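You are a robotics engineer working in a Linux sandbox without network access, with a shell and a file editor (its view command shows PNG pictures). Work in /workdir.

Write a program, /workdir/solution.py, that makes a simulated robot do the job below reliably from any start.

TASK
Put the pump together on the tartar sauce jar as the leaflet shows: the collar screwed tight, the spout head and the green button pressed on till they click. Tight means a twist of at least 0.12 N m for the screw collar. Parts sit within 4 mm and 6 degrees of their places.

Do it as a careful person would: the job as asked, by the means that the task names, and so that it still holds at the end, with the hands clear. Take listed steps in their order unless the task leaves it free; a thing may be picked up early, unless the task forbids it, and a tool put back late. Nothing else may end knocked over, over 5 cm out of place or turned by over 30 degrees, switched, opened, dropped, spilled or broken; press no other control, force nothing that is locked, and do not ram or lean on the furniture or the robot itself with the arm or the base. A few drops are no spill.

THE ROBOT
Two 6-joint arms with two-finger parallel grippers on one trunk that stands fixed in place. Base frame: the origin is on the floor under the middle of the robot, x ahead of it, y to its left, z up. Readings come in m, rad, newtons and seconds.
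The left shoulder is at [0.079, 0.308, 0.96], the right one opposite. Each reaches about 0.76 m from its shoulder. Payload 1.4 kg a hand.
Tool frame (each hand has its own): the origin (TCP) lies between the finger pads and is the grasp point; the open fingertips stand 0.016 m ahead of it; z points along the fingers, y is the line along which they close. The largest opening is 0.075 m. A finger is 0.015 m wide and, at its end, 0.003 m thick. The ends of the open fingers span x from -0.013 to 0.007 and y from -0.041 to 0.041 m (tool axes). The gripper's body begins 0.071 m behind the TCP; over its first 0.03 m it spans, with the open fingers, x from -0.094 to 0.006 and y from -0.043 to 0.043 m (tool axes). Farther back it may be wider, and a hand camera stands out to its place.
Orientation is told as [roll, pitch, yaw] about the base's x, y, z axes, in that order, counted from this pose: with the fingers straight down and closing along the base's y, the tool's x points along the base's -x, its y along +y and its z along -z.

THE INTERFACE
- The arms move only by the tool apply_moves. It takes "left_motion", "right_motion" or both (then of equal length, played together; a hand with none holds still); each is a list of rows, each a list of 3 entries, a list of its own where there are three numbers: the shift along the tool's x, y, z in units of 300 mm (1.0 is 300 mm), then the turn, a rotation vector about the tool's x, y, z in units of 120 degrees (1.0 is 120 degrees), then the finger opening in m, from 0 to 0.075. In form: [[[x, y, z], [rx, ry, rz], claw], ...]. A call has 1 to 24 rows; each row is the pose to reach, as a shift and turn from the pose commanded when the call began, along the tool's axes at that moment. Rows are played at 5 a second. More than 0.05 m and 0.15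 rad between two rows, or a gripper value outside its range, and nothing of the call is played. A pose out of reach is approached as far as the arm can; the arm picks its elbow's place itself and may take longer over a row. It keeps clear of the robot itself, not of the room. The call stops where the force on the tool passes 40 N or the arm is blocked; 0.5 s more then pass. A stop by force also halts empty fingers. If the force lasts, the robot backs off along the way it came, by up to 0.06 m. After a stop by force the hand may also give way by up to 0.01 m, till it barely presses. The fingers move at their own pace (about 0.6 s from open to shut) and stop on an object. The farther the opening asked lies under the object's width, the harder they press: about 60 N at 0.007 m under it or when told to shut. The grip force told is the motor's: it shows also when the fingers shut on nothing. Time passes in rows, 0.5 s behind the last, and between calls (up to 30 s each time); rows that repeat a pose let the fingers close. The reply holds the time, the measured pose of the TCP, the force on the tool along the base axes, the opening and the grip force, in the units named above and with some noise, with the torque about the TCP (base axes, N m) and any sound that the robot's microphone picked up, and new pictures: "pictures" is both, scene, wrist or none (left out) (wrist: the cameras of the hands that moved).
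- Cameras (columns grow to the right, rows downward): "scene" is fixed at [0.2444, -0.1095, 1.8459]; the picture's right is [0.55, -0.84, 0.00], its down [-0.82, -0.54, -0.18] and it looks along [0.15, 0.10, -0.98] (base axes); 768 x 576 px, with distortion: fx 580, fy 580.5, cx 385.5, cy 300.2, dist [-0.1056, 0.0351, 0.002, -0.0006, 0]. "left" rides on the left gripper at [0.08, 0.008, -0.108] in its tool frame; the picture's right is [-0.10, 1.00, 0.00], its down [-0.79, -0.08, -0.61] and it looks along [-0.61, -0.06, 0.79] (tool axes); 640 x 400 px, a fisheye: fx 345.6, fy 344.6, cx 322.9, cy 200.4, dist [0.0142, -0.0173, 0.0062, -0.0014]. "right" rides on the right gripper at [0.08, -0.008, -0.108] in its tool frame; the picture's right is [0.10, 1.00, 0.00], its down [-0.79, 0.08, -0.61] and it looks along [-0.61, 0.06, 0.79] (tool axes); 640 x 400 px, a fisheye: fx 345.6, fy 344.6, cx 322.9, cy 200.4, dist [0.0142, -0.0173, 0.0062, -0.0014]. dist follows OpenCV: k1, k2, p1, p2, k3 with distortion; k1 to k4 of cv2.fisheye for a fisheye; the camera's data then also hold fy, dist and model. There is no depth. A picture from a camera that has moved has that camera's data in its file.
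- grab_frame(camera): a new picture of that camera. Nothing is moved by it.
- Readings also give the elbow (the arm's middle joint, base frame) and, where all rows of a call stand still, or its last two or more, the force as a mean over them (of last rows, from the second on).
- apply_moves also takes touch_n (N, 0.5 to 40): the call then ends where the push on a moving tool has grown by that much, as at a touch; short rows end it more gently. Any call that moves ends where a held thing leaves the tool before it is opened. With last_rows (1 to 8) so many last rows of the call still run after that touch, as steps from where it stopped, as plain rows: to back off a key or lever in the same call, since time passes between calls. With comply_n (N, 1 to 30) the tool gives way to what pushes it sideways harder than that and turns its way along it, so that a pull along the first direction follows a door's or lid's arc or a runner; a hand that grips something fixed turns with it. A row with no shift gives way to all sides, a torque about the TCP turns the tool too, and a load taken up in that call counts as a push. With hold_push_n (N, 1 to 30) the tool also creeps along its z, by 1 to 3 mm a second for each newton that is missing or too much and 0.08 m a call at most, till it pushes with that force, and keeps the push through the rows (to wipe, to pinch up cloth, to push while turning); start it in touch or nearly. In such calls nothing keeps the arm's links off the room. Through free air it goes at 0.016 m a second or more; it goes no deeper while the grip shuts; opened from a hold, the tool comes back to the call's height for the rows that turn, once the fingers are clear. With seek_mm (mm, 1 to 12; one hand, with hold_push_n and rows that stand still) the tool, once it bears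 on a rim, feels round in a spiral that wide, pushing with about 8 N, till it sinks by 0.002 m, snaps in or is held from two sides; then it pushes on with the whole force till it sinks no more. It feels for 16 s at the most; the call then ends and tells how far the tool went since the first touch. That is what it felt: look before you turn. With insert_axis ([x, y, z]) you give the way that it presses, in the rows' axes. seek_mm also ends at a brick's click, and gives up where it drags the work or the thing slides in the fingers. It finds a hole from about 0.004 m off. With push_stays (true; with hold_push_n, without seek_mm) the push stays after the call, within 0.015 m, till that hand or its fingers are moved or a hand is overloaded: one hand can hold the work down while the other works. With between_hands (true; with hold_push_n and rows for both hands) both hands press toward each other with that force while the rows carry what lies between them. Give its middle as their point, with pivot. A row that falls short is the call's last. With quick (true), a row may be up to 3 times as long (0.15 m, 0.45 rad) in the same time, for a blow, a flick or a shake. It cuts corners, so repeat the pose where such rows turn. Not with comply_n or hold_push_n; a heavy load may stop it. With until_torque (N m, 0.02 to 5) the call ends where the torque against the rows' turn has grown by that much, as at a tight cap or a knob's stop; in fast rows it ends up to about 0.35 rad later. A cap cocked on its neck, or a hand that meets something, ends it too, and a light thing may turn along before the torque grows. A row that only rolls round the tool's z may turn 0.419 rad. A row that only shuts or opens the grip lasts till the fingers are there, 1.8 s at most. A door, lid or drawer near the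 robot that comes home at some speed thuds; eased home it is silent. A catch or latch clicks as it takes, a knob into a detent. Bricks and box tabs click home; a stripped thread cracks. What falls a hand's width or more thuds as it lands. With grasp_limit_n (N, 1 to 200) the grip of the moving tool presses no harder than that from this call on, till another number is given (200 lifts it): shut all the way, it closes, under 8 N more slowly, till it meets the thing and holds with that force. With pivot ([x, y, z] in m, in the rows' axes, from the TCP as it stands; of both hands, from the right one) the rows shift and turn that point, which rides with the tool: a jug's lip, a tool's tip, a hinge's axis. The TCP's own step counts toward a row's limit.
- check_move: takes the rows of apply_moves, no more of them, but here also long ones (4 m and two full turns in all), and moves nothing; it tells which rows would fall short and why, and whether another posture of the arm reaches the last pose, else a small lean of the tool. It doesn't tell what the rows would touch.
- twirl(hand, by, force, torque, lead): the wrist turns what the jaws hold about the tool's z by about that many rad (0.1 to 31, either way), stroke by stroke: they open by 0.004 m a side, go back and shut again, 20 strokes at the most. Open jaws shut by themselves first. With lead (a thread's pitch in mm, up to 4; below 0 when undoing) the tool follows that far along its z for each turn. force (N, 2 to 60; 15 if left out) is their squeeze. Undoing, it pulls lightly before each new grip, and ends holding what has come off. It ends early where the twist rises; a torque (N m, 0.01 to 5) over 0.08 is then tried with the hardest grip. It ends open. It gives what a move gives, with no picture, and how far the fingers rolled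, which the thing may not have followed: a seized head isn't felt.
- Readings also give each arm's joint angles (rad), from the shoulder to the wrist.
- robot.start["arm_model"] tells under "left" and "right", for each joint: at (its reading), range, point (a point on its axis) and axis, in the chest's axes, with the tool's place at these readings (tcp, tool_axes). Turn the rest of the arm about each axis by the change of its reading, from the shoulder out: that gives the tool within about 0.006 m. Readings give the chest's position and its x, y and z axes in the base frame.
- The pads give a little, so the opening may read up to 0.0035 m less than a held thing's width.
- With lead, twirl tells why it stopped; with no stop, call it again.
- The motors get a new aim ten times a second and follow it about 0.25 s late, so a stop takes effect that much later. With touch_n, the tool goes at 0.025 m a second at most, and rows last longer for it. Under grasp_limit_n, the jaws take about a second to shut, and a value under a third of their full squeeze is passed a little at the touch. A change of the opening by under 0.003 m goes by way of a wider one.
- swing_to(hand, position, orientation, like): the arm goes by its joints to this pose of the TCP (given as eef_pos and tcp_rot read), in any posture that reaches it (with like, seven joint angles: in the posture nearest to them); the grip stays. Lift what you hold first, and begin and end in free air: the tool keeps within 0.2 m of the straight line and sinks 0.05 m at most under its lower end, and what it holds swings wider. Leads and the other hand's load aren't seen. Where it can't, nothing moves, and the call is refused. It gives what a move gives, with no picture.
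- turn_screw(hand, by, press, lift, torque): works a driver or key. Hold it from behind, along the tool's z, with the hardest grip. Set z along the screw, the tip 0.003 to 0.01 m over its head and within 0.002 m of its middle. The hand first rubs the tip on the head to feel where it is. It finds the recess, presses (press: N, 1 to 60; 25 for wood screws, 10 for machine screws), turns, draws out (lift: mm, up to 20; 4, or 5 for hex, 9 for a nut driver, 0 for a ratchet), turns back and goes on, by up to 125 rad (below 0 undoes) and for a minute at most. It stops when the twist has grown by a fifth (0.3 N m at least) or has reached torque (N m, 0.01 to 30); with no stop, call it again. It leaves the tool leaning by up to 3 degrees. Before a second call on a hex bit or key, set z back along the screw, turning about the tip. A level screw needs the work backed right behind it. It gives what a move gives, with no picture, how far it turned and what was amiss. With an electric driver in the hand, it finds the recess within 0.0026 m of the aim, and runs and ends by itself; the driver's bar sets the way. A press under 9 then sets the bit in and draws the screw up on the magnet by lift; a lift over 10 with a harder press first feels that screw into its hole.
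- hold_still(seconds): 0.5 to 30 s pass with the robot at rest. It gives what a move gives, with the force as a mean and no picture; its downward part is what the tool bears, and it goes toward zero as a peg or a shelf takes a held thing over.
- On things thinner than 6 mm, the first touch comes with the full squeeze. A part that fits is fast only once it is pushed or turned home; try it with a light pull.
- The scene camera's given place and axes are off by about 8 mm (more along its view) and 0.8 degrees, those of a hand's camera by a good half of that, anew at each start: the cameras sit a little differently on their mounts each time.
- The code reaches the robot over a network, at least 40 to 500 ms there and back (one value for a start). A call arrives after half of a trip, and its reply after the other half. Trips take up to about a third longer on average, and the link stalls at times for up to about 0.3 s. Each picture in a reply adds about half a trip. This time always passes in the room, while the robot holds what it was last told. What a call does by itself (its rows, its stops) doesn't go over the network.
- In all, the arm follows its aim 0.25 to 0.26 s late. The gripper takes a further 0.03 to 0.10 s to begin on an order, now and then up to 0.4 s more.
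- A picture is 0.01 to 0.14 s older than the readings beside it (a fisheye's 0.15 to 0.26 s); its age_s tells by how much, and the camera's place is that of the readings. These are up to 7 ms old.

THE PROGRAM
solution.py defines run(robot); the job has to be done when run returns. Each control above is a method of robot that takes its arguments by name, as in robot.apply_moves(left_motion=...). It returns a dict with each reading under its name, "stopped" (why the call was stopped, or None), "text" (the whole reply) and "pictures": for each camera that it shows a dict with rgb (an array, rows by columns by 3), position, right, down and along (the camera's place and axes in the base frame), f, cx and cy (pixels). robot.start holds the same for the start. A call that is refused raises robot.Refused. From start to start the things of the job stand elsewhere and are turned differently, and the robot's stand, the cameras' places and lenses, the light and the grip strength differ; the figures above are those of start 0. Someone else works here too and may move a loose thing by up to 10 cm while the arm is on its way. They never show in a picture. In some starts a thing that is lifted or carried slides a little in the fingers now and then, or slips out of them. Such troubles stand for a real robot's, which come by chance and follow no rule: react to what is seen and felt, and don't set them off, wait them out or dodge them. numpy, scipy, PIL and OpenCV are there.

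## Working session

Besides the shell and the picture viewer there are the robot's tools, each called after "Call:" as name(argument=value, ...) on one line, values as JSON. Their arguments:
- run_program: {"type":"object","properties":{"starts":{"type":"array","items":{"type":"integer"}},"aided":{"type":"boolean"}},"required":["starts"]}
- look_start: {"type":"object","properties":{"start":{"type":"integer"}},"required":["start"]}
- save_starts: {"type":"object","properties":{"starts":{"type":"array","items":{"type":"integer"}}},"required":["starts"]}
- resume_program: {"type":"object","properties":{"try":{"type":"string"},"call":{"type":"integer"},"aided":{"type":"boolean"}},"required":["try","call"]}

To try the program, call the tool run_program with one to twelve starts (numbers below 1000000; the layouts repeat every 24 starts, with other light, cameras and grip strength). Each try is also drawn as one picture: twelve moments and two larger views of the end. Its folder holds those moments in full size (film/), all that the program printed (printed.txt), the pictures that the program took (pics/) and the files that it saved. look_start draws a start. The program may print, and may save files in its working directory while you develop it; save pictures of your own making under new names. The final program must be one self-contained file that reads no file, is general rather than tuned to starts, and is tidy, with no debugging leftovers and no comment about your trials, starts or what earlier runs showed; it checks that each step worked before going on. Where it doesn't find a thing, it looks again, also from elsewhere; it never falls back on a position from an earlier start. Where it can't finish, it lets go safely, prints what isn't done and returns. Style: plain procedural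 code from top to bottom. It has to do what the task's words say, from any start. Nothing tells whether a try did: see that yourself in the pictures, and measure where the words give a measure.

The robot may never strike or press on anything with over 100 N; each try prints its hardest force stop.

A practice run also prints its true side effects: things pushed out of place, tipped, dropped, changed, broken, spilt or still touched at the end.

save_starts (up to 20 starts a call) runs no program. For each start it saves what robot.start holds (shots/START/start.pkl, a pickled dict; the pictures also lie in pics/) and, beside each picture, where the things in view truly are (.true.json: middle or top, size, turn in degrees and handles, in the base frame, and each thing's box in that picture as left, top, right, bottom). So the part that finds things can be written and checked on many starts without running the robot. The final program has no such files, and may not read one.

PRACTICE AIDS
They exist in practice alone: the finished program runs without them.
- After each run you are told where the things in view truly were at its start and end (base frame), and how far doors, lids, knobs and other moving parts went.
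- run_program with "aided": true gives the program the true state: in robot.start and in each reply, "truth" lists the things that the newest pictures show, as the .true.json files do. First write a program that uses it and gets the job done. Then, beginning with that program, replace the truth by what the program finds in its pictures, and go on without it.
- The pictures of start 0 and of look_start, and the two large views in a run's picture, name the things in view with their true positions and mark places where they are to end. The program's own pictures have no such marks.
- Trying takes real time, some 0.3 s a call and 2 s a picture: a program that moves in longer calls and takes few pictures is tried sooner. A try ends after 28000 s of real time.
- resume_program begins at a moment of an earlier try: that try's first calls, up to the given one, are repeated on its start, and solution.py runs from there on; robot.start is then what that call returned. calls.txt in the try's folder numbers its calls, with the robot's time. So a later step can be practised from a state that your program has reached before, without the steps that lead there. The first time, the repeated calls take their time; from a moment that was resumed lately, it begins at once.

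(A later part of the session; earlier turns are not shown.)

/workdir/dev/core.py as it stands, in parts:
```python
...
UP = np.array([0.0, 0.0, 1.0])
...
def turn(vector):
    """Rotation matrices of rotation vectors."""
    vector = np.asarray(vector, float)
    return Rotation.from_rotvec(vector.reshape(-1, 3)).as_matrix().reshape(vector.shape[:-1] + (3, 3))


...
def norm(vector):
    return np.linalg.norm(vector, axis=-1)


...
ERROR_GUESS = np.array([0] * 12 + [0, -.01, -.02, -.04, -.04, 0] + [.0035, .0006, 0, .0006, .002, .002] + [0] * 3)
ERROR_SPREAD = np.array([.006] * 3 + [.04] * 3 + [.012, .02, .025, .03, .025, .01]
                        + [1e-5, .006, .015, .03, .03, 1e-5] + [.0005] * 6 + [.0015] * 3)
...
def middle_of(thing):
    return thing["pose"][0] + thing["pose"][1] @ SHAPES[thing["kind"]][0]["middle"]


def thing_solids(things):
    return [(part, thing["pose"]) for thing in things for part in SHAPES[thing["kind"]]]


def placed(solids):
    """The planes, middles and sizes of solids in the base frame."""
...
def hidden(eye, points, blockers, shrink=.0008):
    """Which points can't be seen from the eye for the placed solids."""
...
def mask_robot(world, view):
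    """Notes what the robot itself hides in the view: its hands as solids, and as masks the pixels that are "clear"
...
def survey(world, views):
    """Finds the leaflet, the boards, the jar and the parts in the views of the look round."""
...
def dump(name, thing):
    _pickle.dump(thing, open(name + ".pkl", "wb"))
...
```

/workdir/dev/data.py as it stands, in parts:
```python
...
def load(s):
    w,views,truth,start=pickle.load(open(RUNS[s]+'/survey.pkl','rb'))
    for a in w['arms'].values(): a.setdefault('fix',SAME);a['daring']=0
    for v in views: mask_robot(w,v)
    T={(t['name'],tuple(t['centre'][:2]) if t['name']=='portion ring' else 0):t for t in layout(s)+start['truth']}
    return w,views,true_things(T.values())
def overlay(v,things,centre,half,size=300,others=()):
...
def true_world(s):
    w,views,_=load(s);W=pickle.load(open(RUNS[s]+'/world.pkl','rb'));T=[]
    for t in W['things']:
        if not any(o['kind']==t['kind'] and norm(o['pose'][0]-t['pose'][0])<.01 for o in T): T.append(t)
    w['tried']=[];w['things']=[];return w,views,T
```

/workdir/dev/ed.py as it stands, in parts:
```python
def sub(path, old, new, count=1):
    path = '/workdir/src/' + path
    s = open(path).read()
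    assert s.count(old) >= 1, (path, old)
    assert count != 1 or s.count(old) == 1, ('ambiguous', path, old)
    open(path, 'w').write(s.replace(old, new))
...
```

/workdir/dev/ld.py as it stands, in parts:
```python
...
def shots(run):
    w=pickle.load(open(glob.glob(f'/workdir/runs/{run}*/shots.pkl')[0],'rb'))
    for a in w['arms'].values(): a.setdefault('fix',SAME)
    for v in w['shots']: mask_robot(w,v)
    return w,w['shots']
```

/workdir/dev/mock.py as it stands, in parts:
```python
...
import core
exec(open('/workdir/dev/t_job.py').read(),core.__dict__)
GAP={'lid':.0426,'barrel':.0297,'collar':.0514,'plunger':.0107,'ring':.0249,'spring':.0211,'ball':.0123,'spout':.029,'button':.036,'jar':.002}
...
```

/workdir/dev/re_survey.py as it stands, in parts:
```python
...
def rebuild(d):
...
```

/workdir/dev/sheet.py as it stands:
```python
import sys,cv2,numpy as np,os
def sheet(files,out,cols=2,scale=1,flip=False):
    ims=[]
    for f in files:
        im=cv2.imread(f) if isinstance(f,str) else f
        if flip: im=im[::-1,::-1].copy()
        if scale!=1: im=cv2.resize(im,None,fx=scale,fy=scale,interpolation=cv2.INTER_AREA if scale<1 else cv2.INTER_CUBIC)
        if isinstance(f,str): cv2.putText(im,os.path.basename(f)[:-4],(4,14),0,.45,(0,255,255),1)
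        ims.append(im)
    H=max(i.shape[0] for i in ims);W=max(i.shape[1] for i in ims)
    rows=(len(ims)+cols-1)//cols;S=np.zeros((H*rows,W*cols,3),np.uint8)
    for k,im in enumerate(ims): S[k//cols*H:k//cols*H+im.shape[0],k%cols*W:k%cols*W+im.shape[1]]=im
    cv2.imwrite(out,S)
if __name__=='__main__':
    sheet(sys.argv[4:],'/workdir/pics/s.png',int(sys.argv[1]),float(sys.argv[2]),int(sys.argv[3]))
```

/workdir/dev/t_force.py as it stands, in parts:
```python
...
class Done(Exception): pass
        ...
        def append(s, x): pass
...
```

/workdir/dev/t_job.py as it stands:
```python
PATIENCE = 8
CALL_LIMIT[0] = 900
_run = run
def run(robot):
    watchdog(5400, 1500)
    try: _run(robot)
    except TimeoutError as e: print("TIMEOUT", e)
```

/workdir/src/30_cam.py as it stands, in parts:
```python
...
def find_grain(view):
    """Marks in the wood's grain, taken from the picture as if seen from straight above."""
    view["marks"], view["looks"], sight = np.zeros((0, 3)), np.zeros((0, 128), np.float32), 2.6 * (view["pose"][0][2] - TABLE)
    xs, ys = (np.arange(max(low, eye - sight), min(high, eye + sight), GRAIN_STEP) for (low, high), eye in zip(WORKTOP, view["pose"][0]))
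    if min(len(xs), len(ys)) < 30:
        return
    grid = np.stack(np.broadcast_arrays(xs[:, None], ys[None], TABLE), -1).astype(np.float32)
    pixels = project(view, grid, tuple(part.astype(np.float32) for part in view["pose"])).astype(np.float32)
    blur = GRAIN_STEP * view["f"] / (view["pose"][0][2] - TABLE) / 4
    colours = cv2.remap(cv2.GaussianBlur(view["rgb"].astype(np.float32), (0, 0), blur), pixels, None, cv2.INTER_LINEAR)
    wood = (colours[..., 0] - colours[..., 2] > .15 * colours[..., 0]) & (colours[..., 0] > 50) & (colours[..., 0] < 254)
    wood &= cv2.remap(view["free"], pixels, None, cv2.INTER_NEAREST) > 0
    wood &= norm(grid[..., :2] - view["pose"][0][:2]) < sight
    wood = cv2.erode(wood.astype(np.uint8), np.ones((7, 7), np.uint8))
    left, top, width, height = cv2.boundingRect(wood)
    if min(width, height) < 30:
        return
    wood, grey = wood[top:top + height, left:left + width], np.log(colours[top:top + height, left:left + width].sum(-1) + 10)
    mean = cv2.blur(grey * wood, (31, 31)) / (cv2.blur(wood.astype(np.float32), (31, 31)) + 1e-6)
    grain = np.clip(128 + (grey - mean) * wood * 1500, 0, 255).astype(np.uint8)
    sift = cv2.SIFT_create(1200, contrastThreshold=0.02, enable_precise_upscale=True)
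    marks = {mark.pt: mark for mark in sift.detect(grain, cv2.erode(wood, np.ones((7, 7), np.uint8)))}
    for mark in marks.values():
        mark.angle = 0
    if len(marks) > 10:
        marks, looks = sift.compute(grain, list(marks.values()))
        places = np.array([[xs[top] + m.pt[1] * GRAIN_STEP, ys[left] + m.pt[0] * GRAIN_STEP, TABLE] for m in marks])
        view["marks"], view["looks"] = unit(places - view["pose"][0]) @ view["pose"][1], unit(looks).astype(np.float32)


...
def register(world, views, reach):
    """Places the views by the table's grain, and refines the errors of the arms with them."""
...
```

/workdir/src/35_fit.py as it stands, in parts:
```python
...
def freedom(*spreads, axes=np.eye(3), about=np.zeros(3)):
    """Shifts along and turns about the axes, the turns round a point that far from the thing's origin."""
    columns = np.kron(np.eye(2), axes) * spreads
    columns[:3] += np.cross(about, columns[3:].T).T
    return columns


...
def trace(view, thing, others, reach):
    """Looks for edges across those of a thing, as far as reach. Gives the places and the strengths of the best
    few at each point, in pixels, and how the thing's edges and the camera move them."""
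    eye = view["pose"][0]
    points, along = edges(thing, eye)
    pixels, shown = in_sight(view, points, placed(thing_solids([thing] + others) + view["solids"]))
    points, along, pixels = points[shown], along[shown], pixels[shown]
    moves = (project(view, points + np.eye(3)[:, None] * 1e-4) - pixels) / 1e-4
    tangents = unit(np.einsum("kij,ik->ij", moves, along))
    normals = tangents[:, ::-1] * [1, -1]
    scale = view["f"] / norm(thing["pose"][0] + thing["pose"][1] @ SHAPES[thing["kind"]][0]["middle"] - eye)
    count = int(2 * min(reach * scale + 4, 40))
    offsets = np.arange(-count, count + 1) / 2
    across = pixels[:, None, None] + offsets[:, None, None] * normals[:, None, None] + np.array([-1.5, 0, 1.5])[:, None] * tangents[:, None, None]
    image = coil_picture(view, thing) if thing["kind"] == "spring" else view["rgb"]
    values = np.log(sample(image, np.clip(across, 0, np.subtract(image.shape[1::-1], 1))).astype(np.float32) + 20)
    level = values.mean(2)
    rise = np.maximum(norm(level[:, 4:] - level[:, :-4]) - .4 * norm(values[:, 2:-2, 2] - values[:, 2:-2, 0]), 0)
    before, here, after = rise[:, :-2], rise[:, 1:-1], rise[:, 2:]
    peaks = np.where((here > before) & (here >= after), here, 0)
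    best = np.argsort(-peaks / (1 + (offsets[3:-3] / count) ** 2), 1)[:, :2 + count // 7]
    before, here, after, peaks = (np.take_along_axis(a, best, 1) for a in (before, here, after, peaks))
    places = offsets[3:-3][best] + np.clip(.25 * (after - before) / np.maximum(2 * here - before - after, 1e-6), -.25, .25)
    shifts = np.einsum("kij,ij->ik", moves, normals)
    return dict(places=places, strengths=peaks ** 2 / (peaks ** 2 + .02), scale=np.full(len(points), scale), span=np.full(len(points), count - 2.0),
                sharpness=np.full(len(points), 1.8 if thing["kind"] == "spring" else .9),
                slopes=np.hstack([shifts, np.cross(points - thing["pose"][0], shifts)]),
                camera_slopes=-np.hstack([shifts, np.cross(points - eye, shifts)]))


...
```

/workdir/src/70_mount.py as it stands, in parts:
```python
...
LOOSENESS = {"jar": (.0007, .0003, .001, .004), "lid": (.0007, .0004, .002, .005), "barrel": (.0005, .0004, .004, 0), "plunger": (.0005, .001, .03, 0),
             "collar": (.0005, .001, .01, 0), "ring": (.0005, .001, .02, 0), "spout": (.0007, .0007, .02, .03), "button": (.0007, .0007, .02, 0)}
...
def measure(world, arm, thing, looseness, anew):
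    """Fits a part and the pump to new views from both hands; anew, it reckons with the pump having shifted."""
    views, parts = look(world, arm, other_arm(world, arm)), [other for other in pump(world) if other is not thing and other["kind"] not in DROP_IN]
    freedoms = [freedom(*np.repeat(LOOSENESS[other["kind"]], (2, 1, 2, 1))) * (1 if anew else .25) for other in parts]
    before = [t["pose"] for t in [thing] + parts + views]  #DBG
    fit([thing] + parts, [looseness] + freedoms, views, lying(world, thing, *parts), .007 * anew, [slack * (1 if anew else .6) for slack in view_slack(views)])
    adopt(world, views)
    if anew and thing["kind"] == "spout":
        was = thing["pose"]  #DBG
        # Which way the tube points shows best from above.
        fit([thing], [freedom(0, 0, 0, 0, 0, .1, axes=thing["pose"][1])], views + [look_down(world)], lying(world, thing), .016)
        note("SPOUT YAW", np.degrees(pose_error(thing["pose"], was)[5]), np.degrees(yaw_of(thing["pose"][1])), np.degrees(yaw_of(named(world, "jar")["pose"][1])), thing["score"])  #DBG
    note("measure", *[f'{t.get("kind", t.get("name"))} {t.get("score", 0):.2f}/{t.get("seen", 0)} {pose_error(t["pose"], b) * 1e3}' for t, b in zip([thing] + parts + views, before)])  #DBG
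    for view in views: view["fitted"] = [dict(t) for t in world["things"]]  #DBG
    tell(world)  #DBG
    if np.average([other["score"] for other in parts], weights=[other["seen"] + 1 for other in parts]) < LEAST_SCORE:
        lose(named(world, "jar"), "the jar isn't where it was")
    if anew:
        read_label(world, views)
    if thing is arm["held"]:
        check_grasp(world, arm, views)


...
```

View /workdir/pics/s.png

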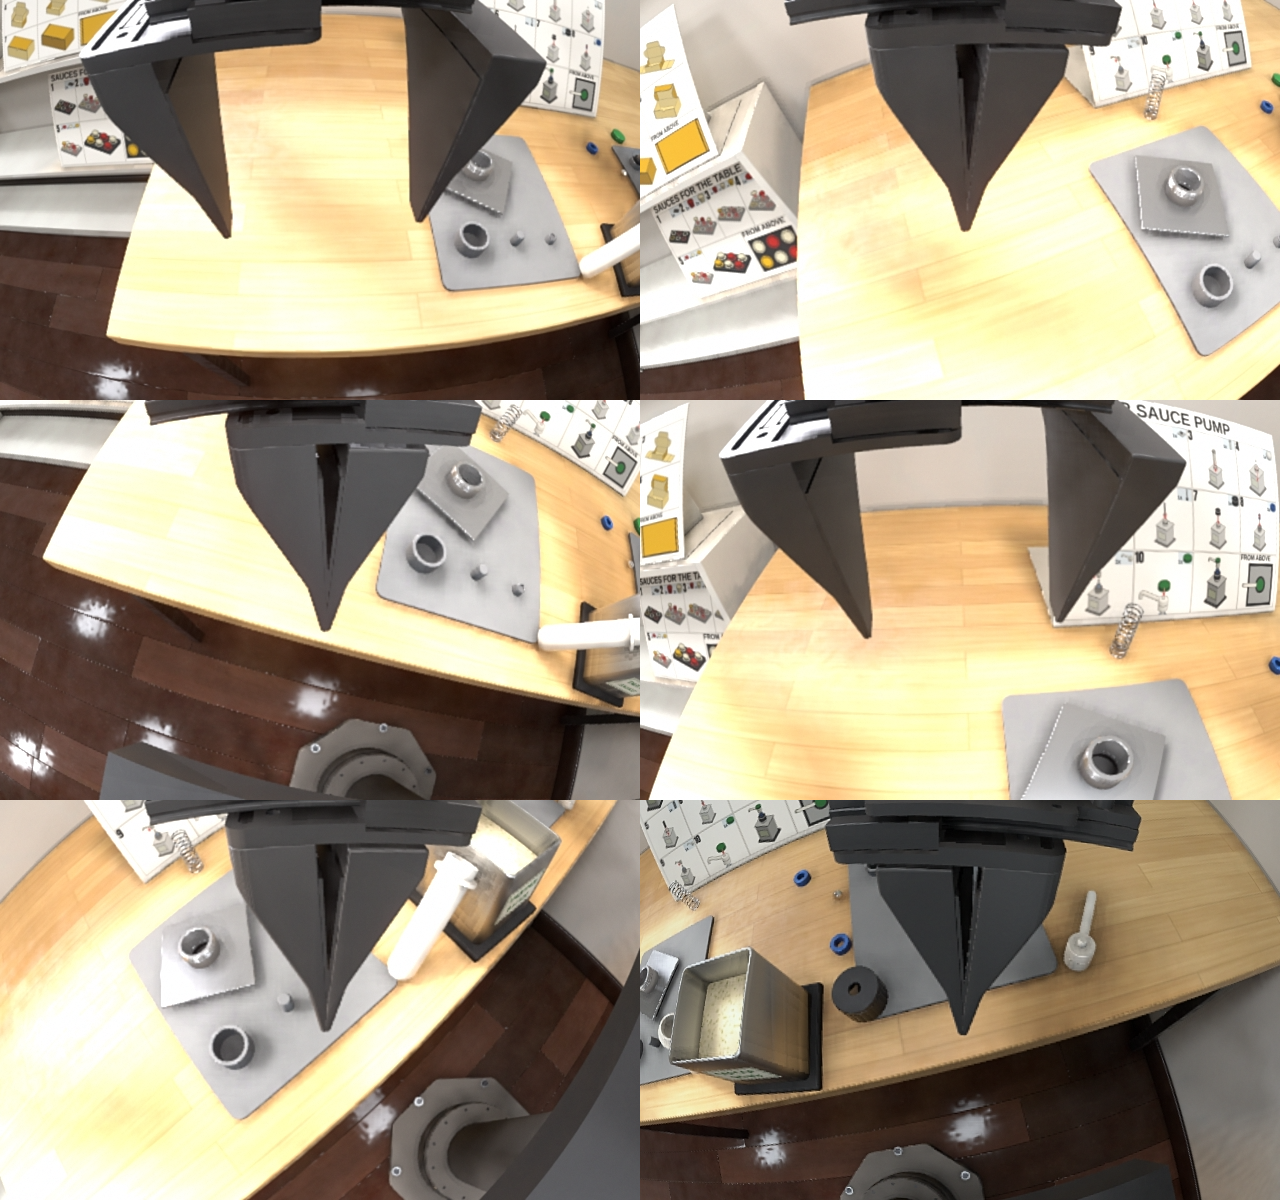

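```bash
cd /workdir; cat > /tmp/e4.py <<'EOF'
import sys; sys.path.insert(0,'/workdir/dev')
from ed import *
sub('30_cam.py', ''' & (colours[..., 0] > 50) & (colours[..., 0] < 254)''', ''' & (colours[..., 0] > 50)''')
sub('30_cam.py', '''    wood, grey = wood[top:top + height, left:left + width], np.log(colours[top:top + height, left:left + width].sum(-1) + 10)
    mean = cv2.blur(grey * wood, (31, 31)) / (cv2.blur(wood.astype(np.float32), (31, 31)) + 1e-6)
    grain = np.clip(128 + (grey - mean) * wood * 1500, 0, 255).astype(np.uint8)
''', '''    wood, colours = wood[top:top + height, left:left + width], colours[top:top + height, left:left + width]
    mean = cv2.blur(colours * wood[..., None], (31, 31)) / (cv2.blur(wood.astype(np.float32), (31, 31))[..., None] + 1e-6)
    # Where the picture is overexposed, the grain is read from the colours that aren't.
    weights = np.clip((250 - cv2.blur(colours, (15, 15))) / 15, .02, 1)
    contrast = np.einsum("ijk,ijk->ij", colours - mean, weights) / np.einsum("ijk,ijk->ij", mean + 3, weights)
    grain = np.clip(128 + contrast * wood * 1500, 0, 255).astype(np.uint8)
''')
sub('35_fit.py', '''    points, along, pixels = points[shown], along[shown], pixels[shown]
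''', '''    for spout in [other for other in others if other["kind"] == "spout" and not other.get("seated")]:
        # Just beside the spout's tube, its edge would be taken for the thing's.
        shown &= ~hidden(eye, points, placed(thing_solids([spout])[2:]), -.003)
    points, along, pixels = points[shown], along[shown], pixels[shown]
''')
sub('70_mount.py', '''    freedoms = [freedom(*np.repeat(LOOSENESS''', '''    for other in parts if anew else ():
        # Nothing can lean far in the pump, so errors of the fits must not add up to a lean.
        other["pose"] = other["pose"][0], turn(np.cross(other["pose"][1][:, 2], UP) / 2) @ other["pose"][1]
    freedoms = [freedom(*np.repeat(LOOSENESS''')
EOF
python3 /tmp/e4.py; dev/build.sh dev/t_job.py; cd dev; cat > rs2.py <<'EOF'
from re_survey import *
from data import *
import time
for d in sys.argv[1:]:
    log=[];core.note=lambda *a:log.append(a)
    w,views=rebuild(d);s=int(d.split('start')[1]);t0=time.time()
    for a in w['arms'].values(): a['errors']=ERROR_GUESS.copy()
    w.update(things=[],sureness=np.diag(np.tile(ERROR_SPREAD,2)**-2),marks=np.zeros((0,2)),looks=np.zeros((0,128),np.float32))
    register(w,views[:-1],.08);register(w,views[-1:],.01);print(d,[v['ties'] for v in views],len(w['marks']))
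    survey(w,views);T=true_world(s%24)[2];out=[]
    for g in w['things']:
        tt=[t for t in T if t['kind']==g['kind']]
        if tt: out.append('%s %.2f d%.0f'%(g['kind'],g['score'],min(norm(middle_of(t)-middle_of(g)) for t in tt)*1e3))
    print('  ',len(w['things']),*out,'%.0fs'%(time.time()-t0),flush=True)
EOF
export OMP_NUM_THREADS=1; (timeout 200 python3 rs2.py 034_start216 032_start96 & timeout 200 python3 rs2.py 032_start99 034_start222; wait)
```

```text
034_start216 [248, 472, 240, 395, 167, 364, 232, 217, 128, 565, 476, 286, 80, 150, 307, 357, 150, 496, 474, 224, 80] 1475
   14 pump board 0.43 d2 spout board 0.39 d2 jar 0.37 d2 lid 0.43 d2 ring 0.62 d2 ring 0.61 d2 button 0.64 d2 spout 0.42 d5 spring 0.48 d4 barrel 0.35 d2 plunger 0.46 d3 collar 0.64 d2 ball 0.39 d2 26s
032_start99 [414, 246, 361, 246, 342, 217, 383, 277, 315, 242, 367, 221, 303, 195, 57, 191, 281, 242, 132, 214, 73] 1531
   14 pump board 0.38 d1 spout board 0.37 d2 jar 0.46 d1 lid 0.49 d1 ring 0.63 d1 ring 0.50 d2 button 0.69 d1 spout 0.51 d3 spring 0.52 d2 barrel 0.47 d2 plunger 0.49 d2 collar 0.63 d3 ball 0.47 d0 21s
032_start96 [480, 364, 605, 431, 358, 416, 334, 185, 401, 600, 621, 271, 477, 219, 371, 310, 373, 407, 514, 243, 108] 1814
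   14 pump board 0.45 d3 spout board 0.38 d3 jar 0.40 d2 lid 0.48 d2 ring 0.55 d3 ring 0.52 d3 button 0.60 d3 spout 0.43 d4 spring 0.49 d4 barrel 0.40 d2 plunger 0.42 d3 collar 0.63 d2 ball 0.39 d2 24s
034_start222 [213, 122, 333, 148, 273, 139, 180, 255, 256, 266, 275, 205, 251, 161, 108, 199, 323, 338, 232, 157, 82] 1521
   14 pump board 0.39 d2 spout board 0.37 d3 jar 0.43 d3 lid 0.42 d2 ring 0.51 d4 ring 0.49 d2 button 0.62 d2 spout 0.45 d3 spring 0.45 d2 barrel 0.39 d2 plunger 0.48 d4 collar 0.55 d4 ball 0.48 d3 20s
```

```bash
cd /workdir/runs; for s in 221 203; do echo == $s; awk '/CHECKPOINT spout_taken/{f=1} f' 034_start$s/notes.txt | grep -E "SPOUT YAW|SEAT|dipped|press|unloaded|RUBB|^measure|line up" | sed -E 's/ jar 0.*(spout [0-9.\/]+ \[[^]]*\]).*/ ... \1/; s/ jar 0.*//' | cut -c1-190; done; for s in 200 202 217 218 219 220 222 223; do grep "SPOUT YAW" 034_start$s/notes.txt | tail -1; done
```

```text
== 221
SPOUT YAW -3.2644 -85.2762 8.9803 0.3065
measure spout 0.31/268 [ -1.38   0.11  -1.3  -13.24   5.46 -61.14]
line up spout 0 [ -1.27   8.19 -15.17   7.42 -27.73  74.22] height 20.7395
measure spout 0.32/190 [ 0.12  0.09  0.42 -5.89 -1.81 -0.89]
line up spout 1 [ -0.25  -0.27  -1.6  -15.8   -8.61  -8.88] height 7.1631
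dipped spout [-0.69  2.34 -5.64 17.62 26.99  7.72] F [-4.2 -3.9  2.9]
  press 5 [ 1.97 -3.04 -0.41 -0.7   3.89 -5.86] F [-3.6 -1.4  4. ] [0.07, -0.01, -0.02] 0.0286
  press 9 [  1.91  -4.28  -5.69 -13.18  13.48  -7.78] F [-2.7 -0.9  7.6] [0.04, 0.05, 0.0] 0.0286
  press 14 [  1.16  -4.87 -12.54 -21.12  25.05  -7.17] F [-1.2 -0.4 13.9] [0.05, 0.09, -0.01] 0.0286
  unloaded [ 2.26 -4.12 -8.46 -6.24 18.77 -7.61] F [-4.5 -2.4 -1. ] height 216.0831
SPOUT YAW 0.0096 -76.8187 8.9601 0.3105
measure spout 0.31/338 [ 1.21 -0.18  0.24 16.99 10.08 73.38]
SEAT spout 0.3105 [ 1.21 -0.18  0.24 16.99 10.07 73.73] height 215.2301
measure button 0.47/70 [ -1.3   -0.48  -0.91  16.3  -23.3   -0.11] jar -0.01/1 [ 0.02  0.02 -0.   -0.    0.01  0.02] lid 0.31/25 [-0.   -0.31 -0.09 -0.05  0.03 -0.15] ring 0.37/39 [ 0.09  0.
line up button 0 [ -5.07   3.18 -14.91 -10.35  21.26  -0.04] height 20.4577
measure button 0.47/72 [ 0.13  0.44 -0.16 -4.26  2.11 -0.07] jar -0.00/1 [ 0.  0. -0. -0.  0.  0.] lid 0.30/32 [ 0.03  0.03  0.01  0.   -0.    0.02] ring 0.39/44 [-0.06 -0.03 -0.11  0.61 -0.
line up button 1 [-0.02 -0.21  0.05 -0.43 -1.83 -0.03] height 5.2745
dipped button [ 1.44  2.97 -6.83 -0.24  5.61  3.12] F [-4.5 -5.2 -1.5]
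  press 5 [ 1.16 -1.86 -0.99  0.73  4.17  0.52] F [0.2 1.5 6.6] [0.01, 0.05, -0.02] 0.0365
  press 9 [ 0.65 -1.76 -2.62 -2.37  6.83 -0.44] F [-1.7 -1.7  8. ] [0.01, -0.03, -0.02] 0.0365
  press 14 [ 0.13 -2.2  -5.2  -7.03 11.93  0.98] F [-2.6 -1.9 13.1] [0.03, -0.04, 0.0] 0.0365
  unloaded [ 1.72 -2.75 -1.58  0.28  3.16 -5.08] F [-4.5 -4.4 -3.2] height 245.6473
measure button 0.54/79 [  1.9   -0.29   0.58 -24.1   -7.54  -0.03] ... spout 0.39/178 [ -0.01   0.06  -0.01  -0.88 -12.9   -0.82]
SEAT button 0.5368 [  1.9   -0.29   0.58 -24.1   -7.54   0.05] height 246.0647
== 203
SPOUT YAW -2.6267 125.7184 37.6276 0.3024
measure spout 0.30/203 [ -0.6    0.42   1.    15.05   5.95 -30.93]
line up spout 0 [  5.21   0.93 -11.07 -27.52 -35.13  33.16] height 16.6612
measure spout 0.31/188 [  0.72  -0.59  -0.1  -11.7  -12.35  -6.76]
line up spout 1 [-0.58  0.75  1.24 10.13 22.66  7.  ] height 2.319
measure spout 0.31/190 [ 0.03  0.03 -0.06 -0.78 -0.78 -0.23]
line up spout 2 [ -0.94   0.26   1.11  14.41  17.72 -16.71] height 2.4513
measure spout 0.31/189 [ 0.01  0.   -0.02 -0.27  1.24  2.55]
line up spout 3 [ -1.06   0.27   1.11  14.66  16.51 -19.31] height 2.4467
measure spout 0.31/189 [-0.08 -0.22  0.19 -1.97 -2.93 -1.99]
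line up spout 4 [-0.43  0.18  1.34 14.16 18.8  -3.47] height 2.2164
dipped spout [  0.8   -1.3   -5.21 -15.44 -10.73   2.54] F [-2.6  1.2  3.6]
  press 5 [-2.26  0.26 -2.79  2.46 10.77 -2.42] F [1.1 0.4 3.9] [0.01, 0.03, 0.01] 0.0286
  press 9 [-0.79  0.62 -5.41  2.8   7.13  2.57] F [ 1.5 -0.2  9.3] [-0.05, -0.03, 0.0] 0.0286
  press 14 [ -1.9    1.57 -11.26   8.76  17.17   3.17] F [ 1.3  0.4 11.4] [-0.05, 0.02, -0.02] 0.0286
  unloaded [-1.64 -0.28 -8.98  1.67  9.7  -2.87] F [-1.4 -0.1  0.1] height 214.5493
SPOUT YAW 0.0192 130.7743 37.6276 0.4
measure spout 0.40/248 [ 0.22 -0.83 -0.06 13.44  5.49 54.89]
SEAT spout 0.4 [ 0.22 -0.83 -0.06 13.44  5.49 54.89] height 214.6535
measure button 0.46/70 [  0.67   0.05  -0.19 -26.59 -16.45   0.13] ... spout 0.34/204 [-0.35  0.19  0.21 -4.67  3.88  6.45]
line up button 0 [ -1.27   1.93 -10.48  23.89   3.16   0.1 ] height 16.0392
measure button 0.46/68 [-0.57 -0.32 -0.04  3.96  2.14  0.06] ... spout 0.32/180 [ 0.02 -0.    0.06 -0.99 -0.67 -0.5 ]
line up button 1 [ 0.65  0.46  0.04  1.07 11.9  -0.11] height 3.729
measure button 0.48/69 [ 0.11  0.45 -0.05  4.02  0.46  0.1 ] ... spout 0.33/180 [-0.01  0.01  0.01 -0.47  0.05 -1.23]
line up button 2 [ 0.04  0.03  0.04 -6.43 16.31 -0.12] height 4.1177
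dipped button [ 2.07 -0.48 -6.85 16.1  -9.4  -1.3 ] F [-3.2  0.7 -1. ]
  press 5 [-0.71 -0.01 -0.76  1.03  3.82 -0.49] F [ 0.6 -0.6  3.8] [-0.09, -0.03, 0.01] 0.0363
  press 9 [-1.78 -1.25 -1.96  2.49  5.07 -1.66] F [ 2.1 -1.5 10.1] [-0.04, -0.01, -0.01] 0.0363
  press 14 [-1.45 -1.31 -3.95  0.    9.23 -5.64] F [ 1.  -0.6 15.4] [-0.01, 0.04, 0.0] 0.0363
  unloaded [-1.44 -2.69 -1.48 -5.9   3.89 -6.46] F [ 1.1 -0.2  2.5] height 244.8223
measure button 0.49/79 [ 0.4  -1.45 -0.19 33.92 -3.95  0.16] ... spout 0.40/150 [  0.19   0.03  -0.33  -0.7  -12.46 -11.33]
SEAT button 0.4908 [ 0.4  -1.45 -0.19 33.92 -3.95 -0.22] height 245.0184
SPOUT YAW -0.0635 -131.6747 48.5158 0.3453
SPOUT YAW -0.0117 -84.1517 6.9073 0.3083
SPOUT YAW -0.0316 167.1501 78.6762 0.3195
SPOUT YAW 0.1485 98.9511 8.6004 0.3478
SPOUT YAW -0.0536 87.2423 88.3524 0.3317
SPOUT YAW 0.1269 20.851 19.6189 0.3899
SPOUT YAW 0.023 153.0957 62.3195 0.2877
SPOUT YAW 3.417 87.7553 84.9199 0.2776
```

```bash
cd /workdir/runs; grep -B22 -A12 "SETBACK the right arm was stopped" 034_start219/notes.txt | grep -v nudge | cut -c1-220; grep -E -A3 "grip button" 034_start200/notes.txt | cut -c1-150 | head -30; grep -E "find button" 034_start200/notes.txt | sed 's/np.float[0-9]*//g'
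```

```text
  settled 1 [ -0.01   0.44   0.88   1.15  -3.68 -26.06]
  look left 72 ties 35 [ 0.42  0.16 -0.25  5.6  -3.65  0.25] t 875.1
  look right 73 ties 0 [-0.01  0.01 -0.03 -0.    0.01 -0.01] t 875.1
measure ring 0.47/60 [-0.33  0.22  0.11  1.09 -0.25  0.13] jar 0.22/5 [ 0.02 -0.01  0.    0.    0.01 -0.03] lid 0.42/92 [ 0.12  0.01 -0.01  0.   -0.03 -0.12] plunger 0.42/53 [ 0.01  0.02 -0.09 -2.86 -0.41 -0.  ] collar 0
line up ring 1 [ 0.34  0.37  0.02  2.47 -1.4   0.03] height 4.8736
dipped ring [-0.55 -0.26 -9.78 11.48 18.13  1.12] F [-1.2  0.1  0. ]
  lowered ring 46.8596 [ 1.8   1.33 -0.71  0.43 -2.44  2.28] F [ 4.8 -3.2  2.9] [  6.14 -29.37  16.13 -15.83 -12.33   9.85]
  lowered ring 38.1453 [ 1.51  0.85 -1.64 -1.67 -4.35  4.82] F [ 5.2 -2.1  1. ] [  4.88 -24.24   5.41  -3.65  10.29   6.24]
  lowered ring 20.5007 [ 0.19  1.85  0.99 -0.03 -0.04  6.18] F [0.8 0.  1.4] [  6.26  16.55   7.81 -11.24 -10.92  -6.94]
touched ring [0.55 1.51 1.48 1.92 0.5  3.79] F [-0.9  1.2  3.7]
  look left 74 ties 41 [ 0.52 -0.3  -0.33  2.55 -2.82  0.96] t 891.2
  look right 75 ties 0 [ 0.01 -0.02 -0.02  0.01  0.02  0.01] t 891.2
measure ring 0.49/72 [  0.91   1.11   0.95 -11.59   2.76  -0.04] jar 0.19/4 [ 0.12  0.01  0.03  0.01  0.05 -0.2 ] lid 0.43/94 [-0.03  0.05 -0.14 -0.01 -0.34 -1.41] plunger 0.46/46 [ 0.19 -0.05 -0.03  5.84  2.27  0.01] co
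SEAT ring 0.4881 [  0.91   1.11   0.84 -11.59   2.76  -0.02] height 173.9983
CHECKPOINT setting_the_ring_in call 401 t 891.2 cpu 80.3548
grip ring [ inf 5.45] [45. 42.]
FETCH ring 5.4514 right shift inf
travel right 40 spare 0.0039 ends [35.   28.95] rows 30
  look right 76 ties 0 [0. 0. 0. 0. 0. 0.] t 905.0
sight ring right score 0.5146 41 moved [ 0.48  0.08 -0.03 -0.16  0.64  0.  ] view [-6.66 -1.28 -2.26  2.01 -6.87  2.05] [('spout board', 0.42, 49)]
STOPPED stopped in row 4 (right hand): the force on the tool passed its limit at 40 N (the readings are from after the stop); the commanded pose is now the measured one
SETBACK the right arm was stopped: stopped in row 4 (right hand): the force on the tool passed its limit at 40 N (the readings are from after the stop); the commanded pose is now the measured one 
grip ring [inf inf] [  0. -80.]
grip spout [ inf 0.99] [180.   0.]
CLEAR spout 1.0419 [ 0.53 -0.24  0.75] [ 0.52 -0.38  0.74]
travel right 1 spare 0.01 ends [35. 35.] rows 17
REGAIN right [  1.05  55.76 -12.26  21.73   1.84 -15.19]
  look right 77 ties 35 [-0.35  0.12 -0.23 -1.08  1.01  1.72] t 926.0
sight spout right score 0.4456 118 moved [-0.53 -1.09  0.04  0.46 -0.11  0.22] view [-0.3  -0.36  0.21 -0.53 -1.05  0.47] [('spout board', 0.46, 65), ('jar', 0.16, 37), ('ring', 0.53, 41)]
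  settled 4 [ 1.42  0.68  0.59  0.66 10.86  0.1 ]
grip button [inf inf] [  0. -80.]
TURN button 0.7886 inf None
FETCH button inf left shift inf
SETBACK there is no way to take the button to its place 
grip button [inf inf] [  0. -80.]
TURN button 0.7886 inf None
FETCH button inf left shift inf
SETBACK there is no way to take the button to its place 
--
grip button [ inf 3.42] [180. -30.]
FETCH button 3.4153 right shift inf
travel right 0 spare 0.0133 ends [48.2  38.35] rows 10
  look right 114 ties 65 [ 0.08  0.2  -0.39  3.46 -1.78 -4.78] t 1075.3
find button [((0.4), (0.54), 21), ((0.4), (0.57), 159)] [ 367.1  -365.22  759.72]
find button [((0.34), (0.61), 19)] [ 371.7  -364.56  746.94]
```

```bash
cd /workdir/dev; cat > /tmp/v5.py <<'EOF'
import sys; sys.path.insert(0,'/workdir/dev')
from data import *
import core; core.note=lambda *a:None
ims=[];keep={}
for s in (200,201,202,203,217,218,219,220,221,222,223):
    w=pickle.load(open(f'/workdir/runs/034_start{s}/shots.pkl','rb'));S=w.pop('shots');w.pop('log')
    idx=[i for i,v in enumerate(S) if v['name']=='scene' and 'fitted' in S[i-1] and 'fitted' in S[i-2]]
    sets=[]
    for i in (idx[:1]+idx[-1:]):
        vs=S[i-2:i+1]
        for v in vs: mask_robot(w,v)
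        sets.append(vs)
    keep[s]=w,sets
pickle.dump(keep,open('/tmp/spouts.pkl','wb'))
for s,k in ((221,0),(203,0),(223,1),(220,0)):
    vs=keep[s][1][k];T=vs[0]['fitted'];sp=[t for t in T if t['kind']=='spout'][0]
    for v in vs: ims.append(overlay(v,[sp],sp['pose'][0]+sp['pose'][1]@[-.045,0,.02],50 if v['name']=='scene' else 150,420,[t for t in T if t is not sp]))
sheet(ims,'/workdir/pics/s.png',3,1,1)
EOF
time timeout 200 python3 /tmp/v5.py
```

```text
real	0m1.549s
user	0m0.981s
sys	0m0.691s
```

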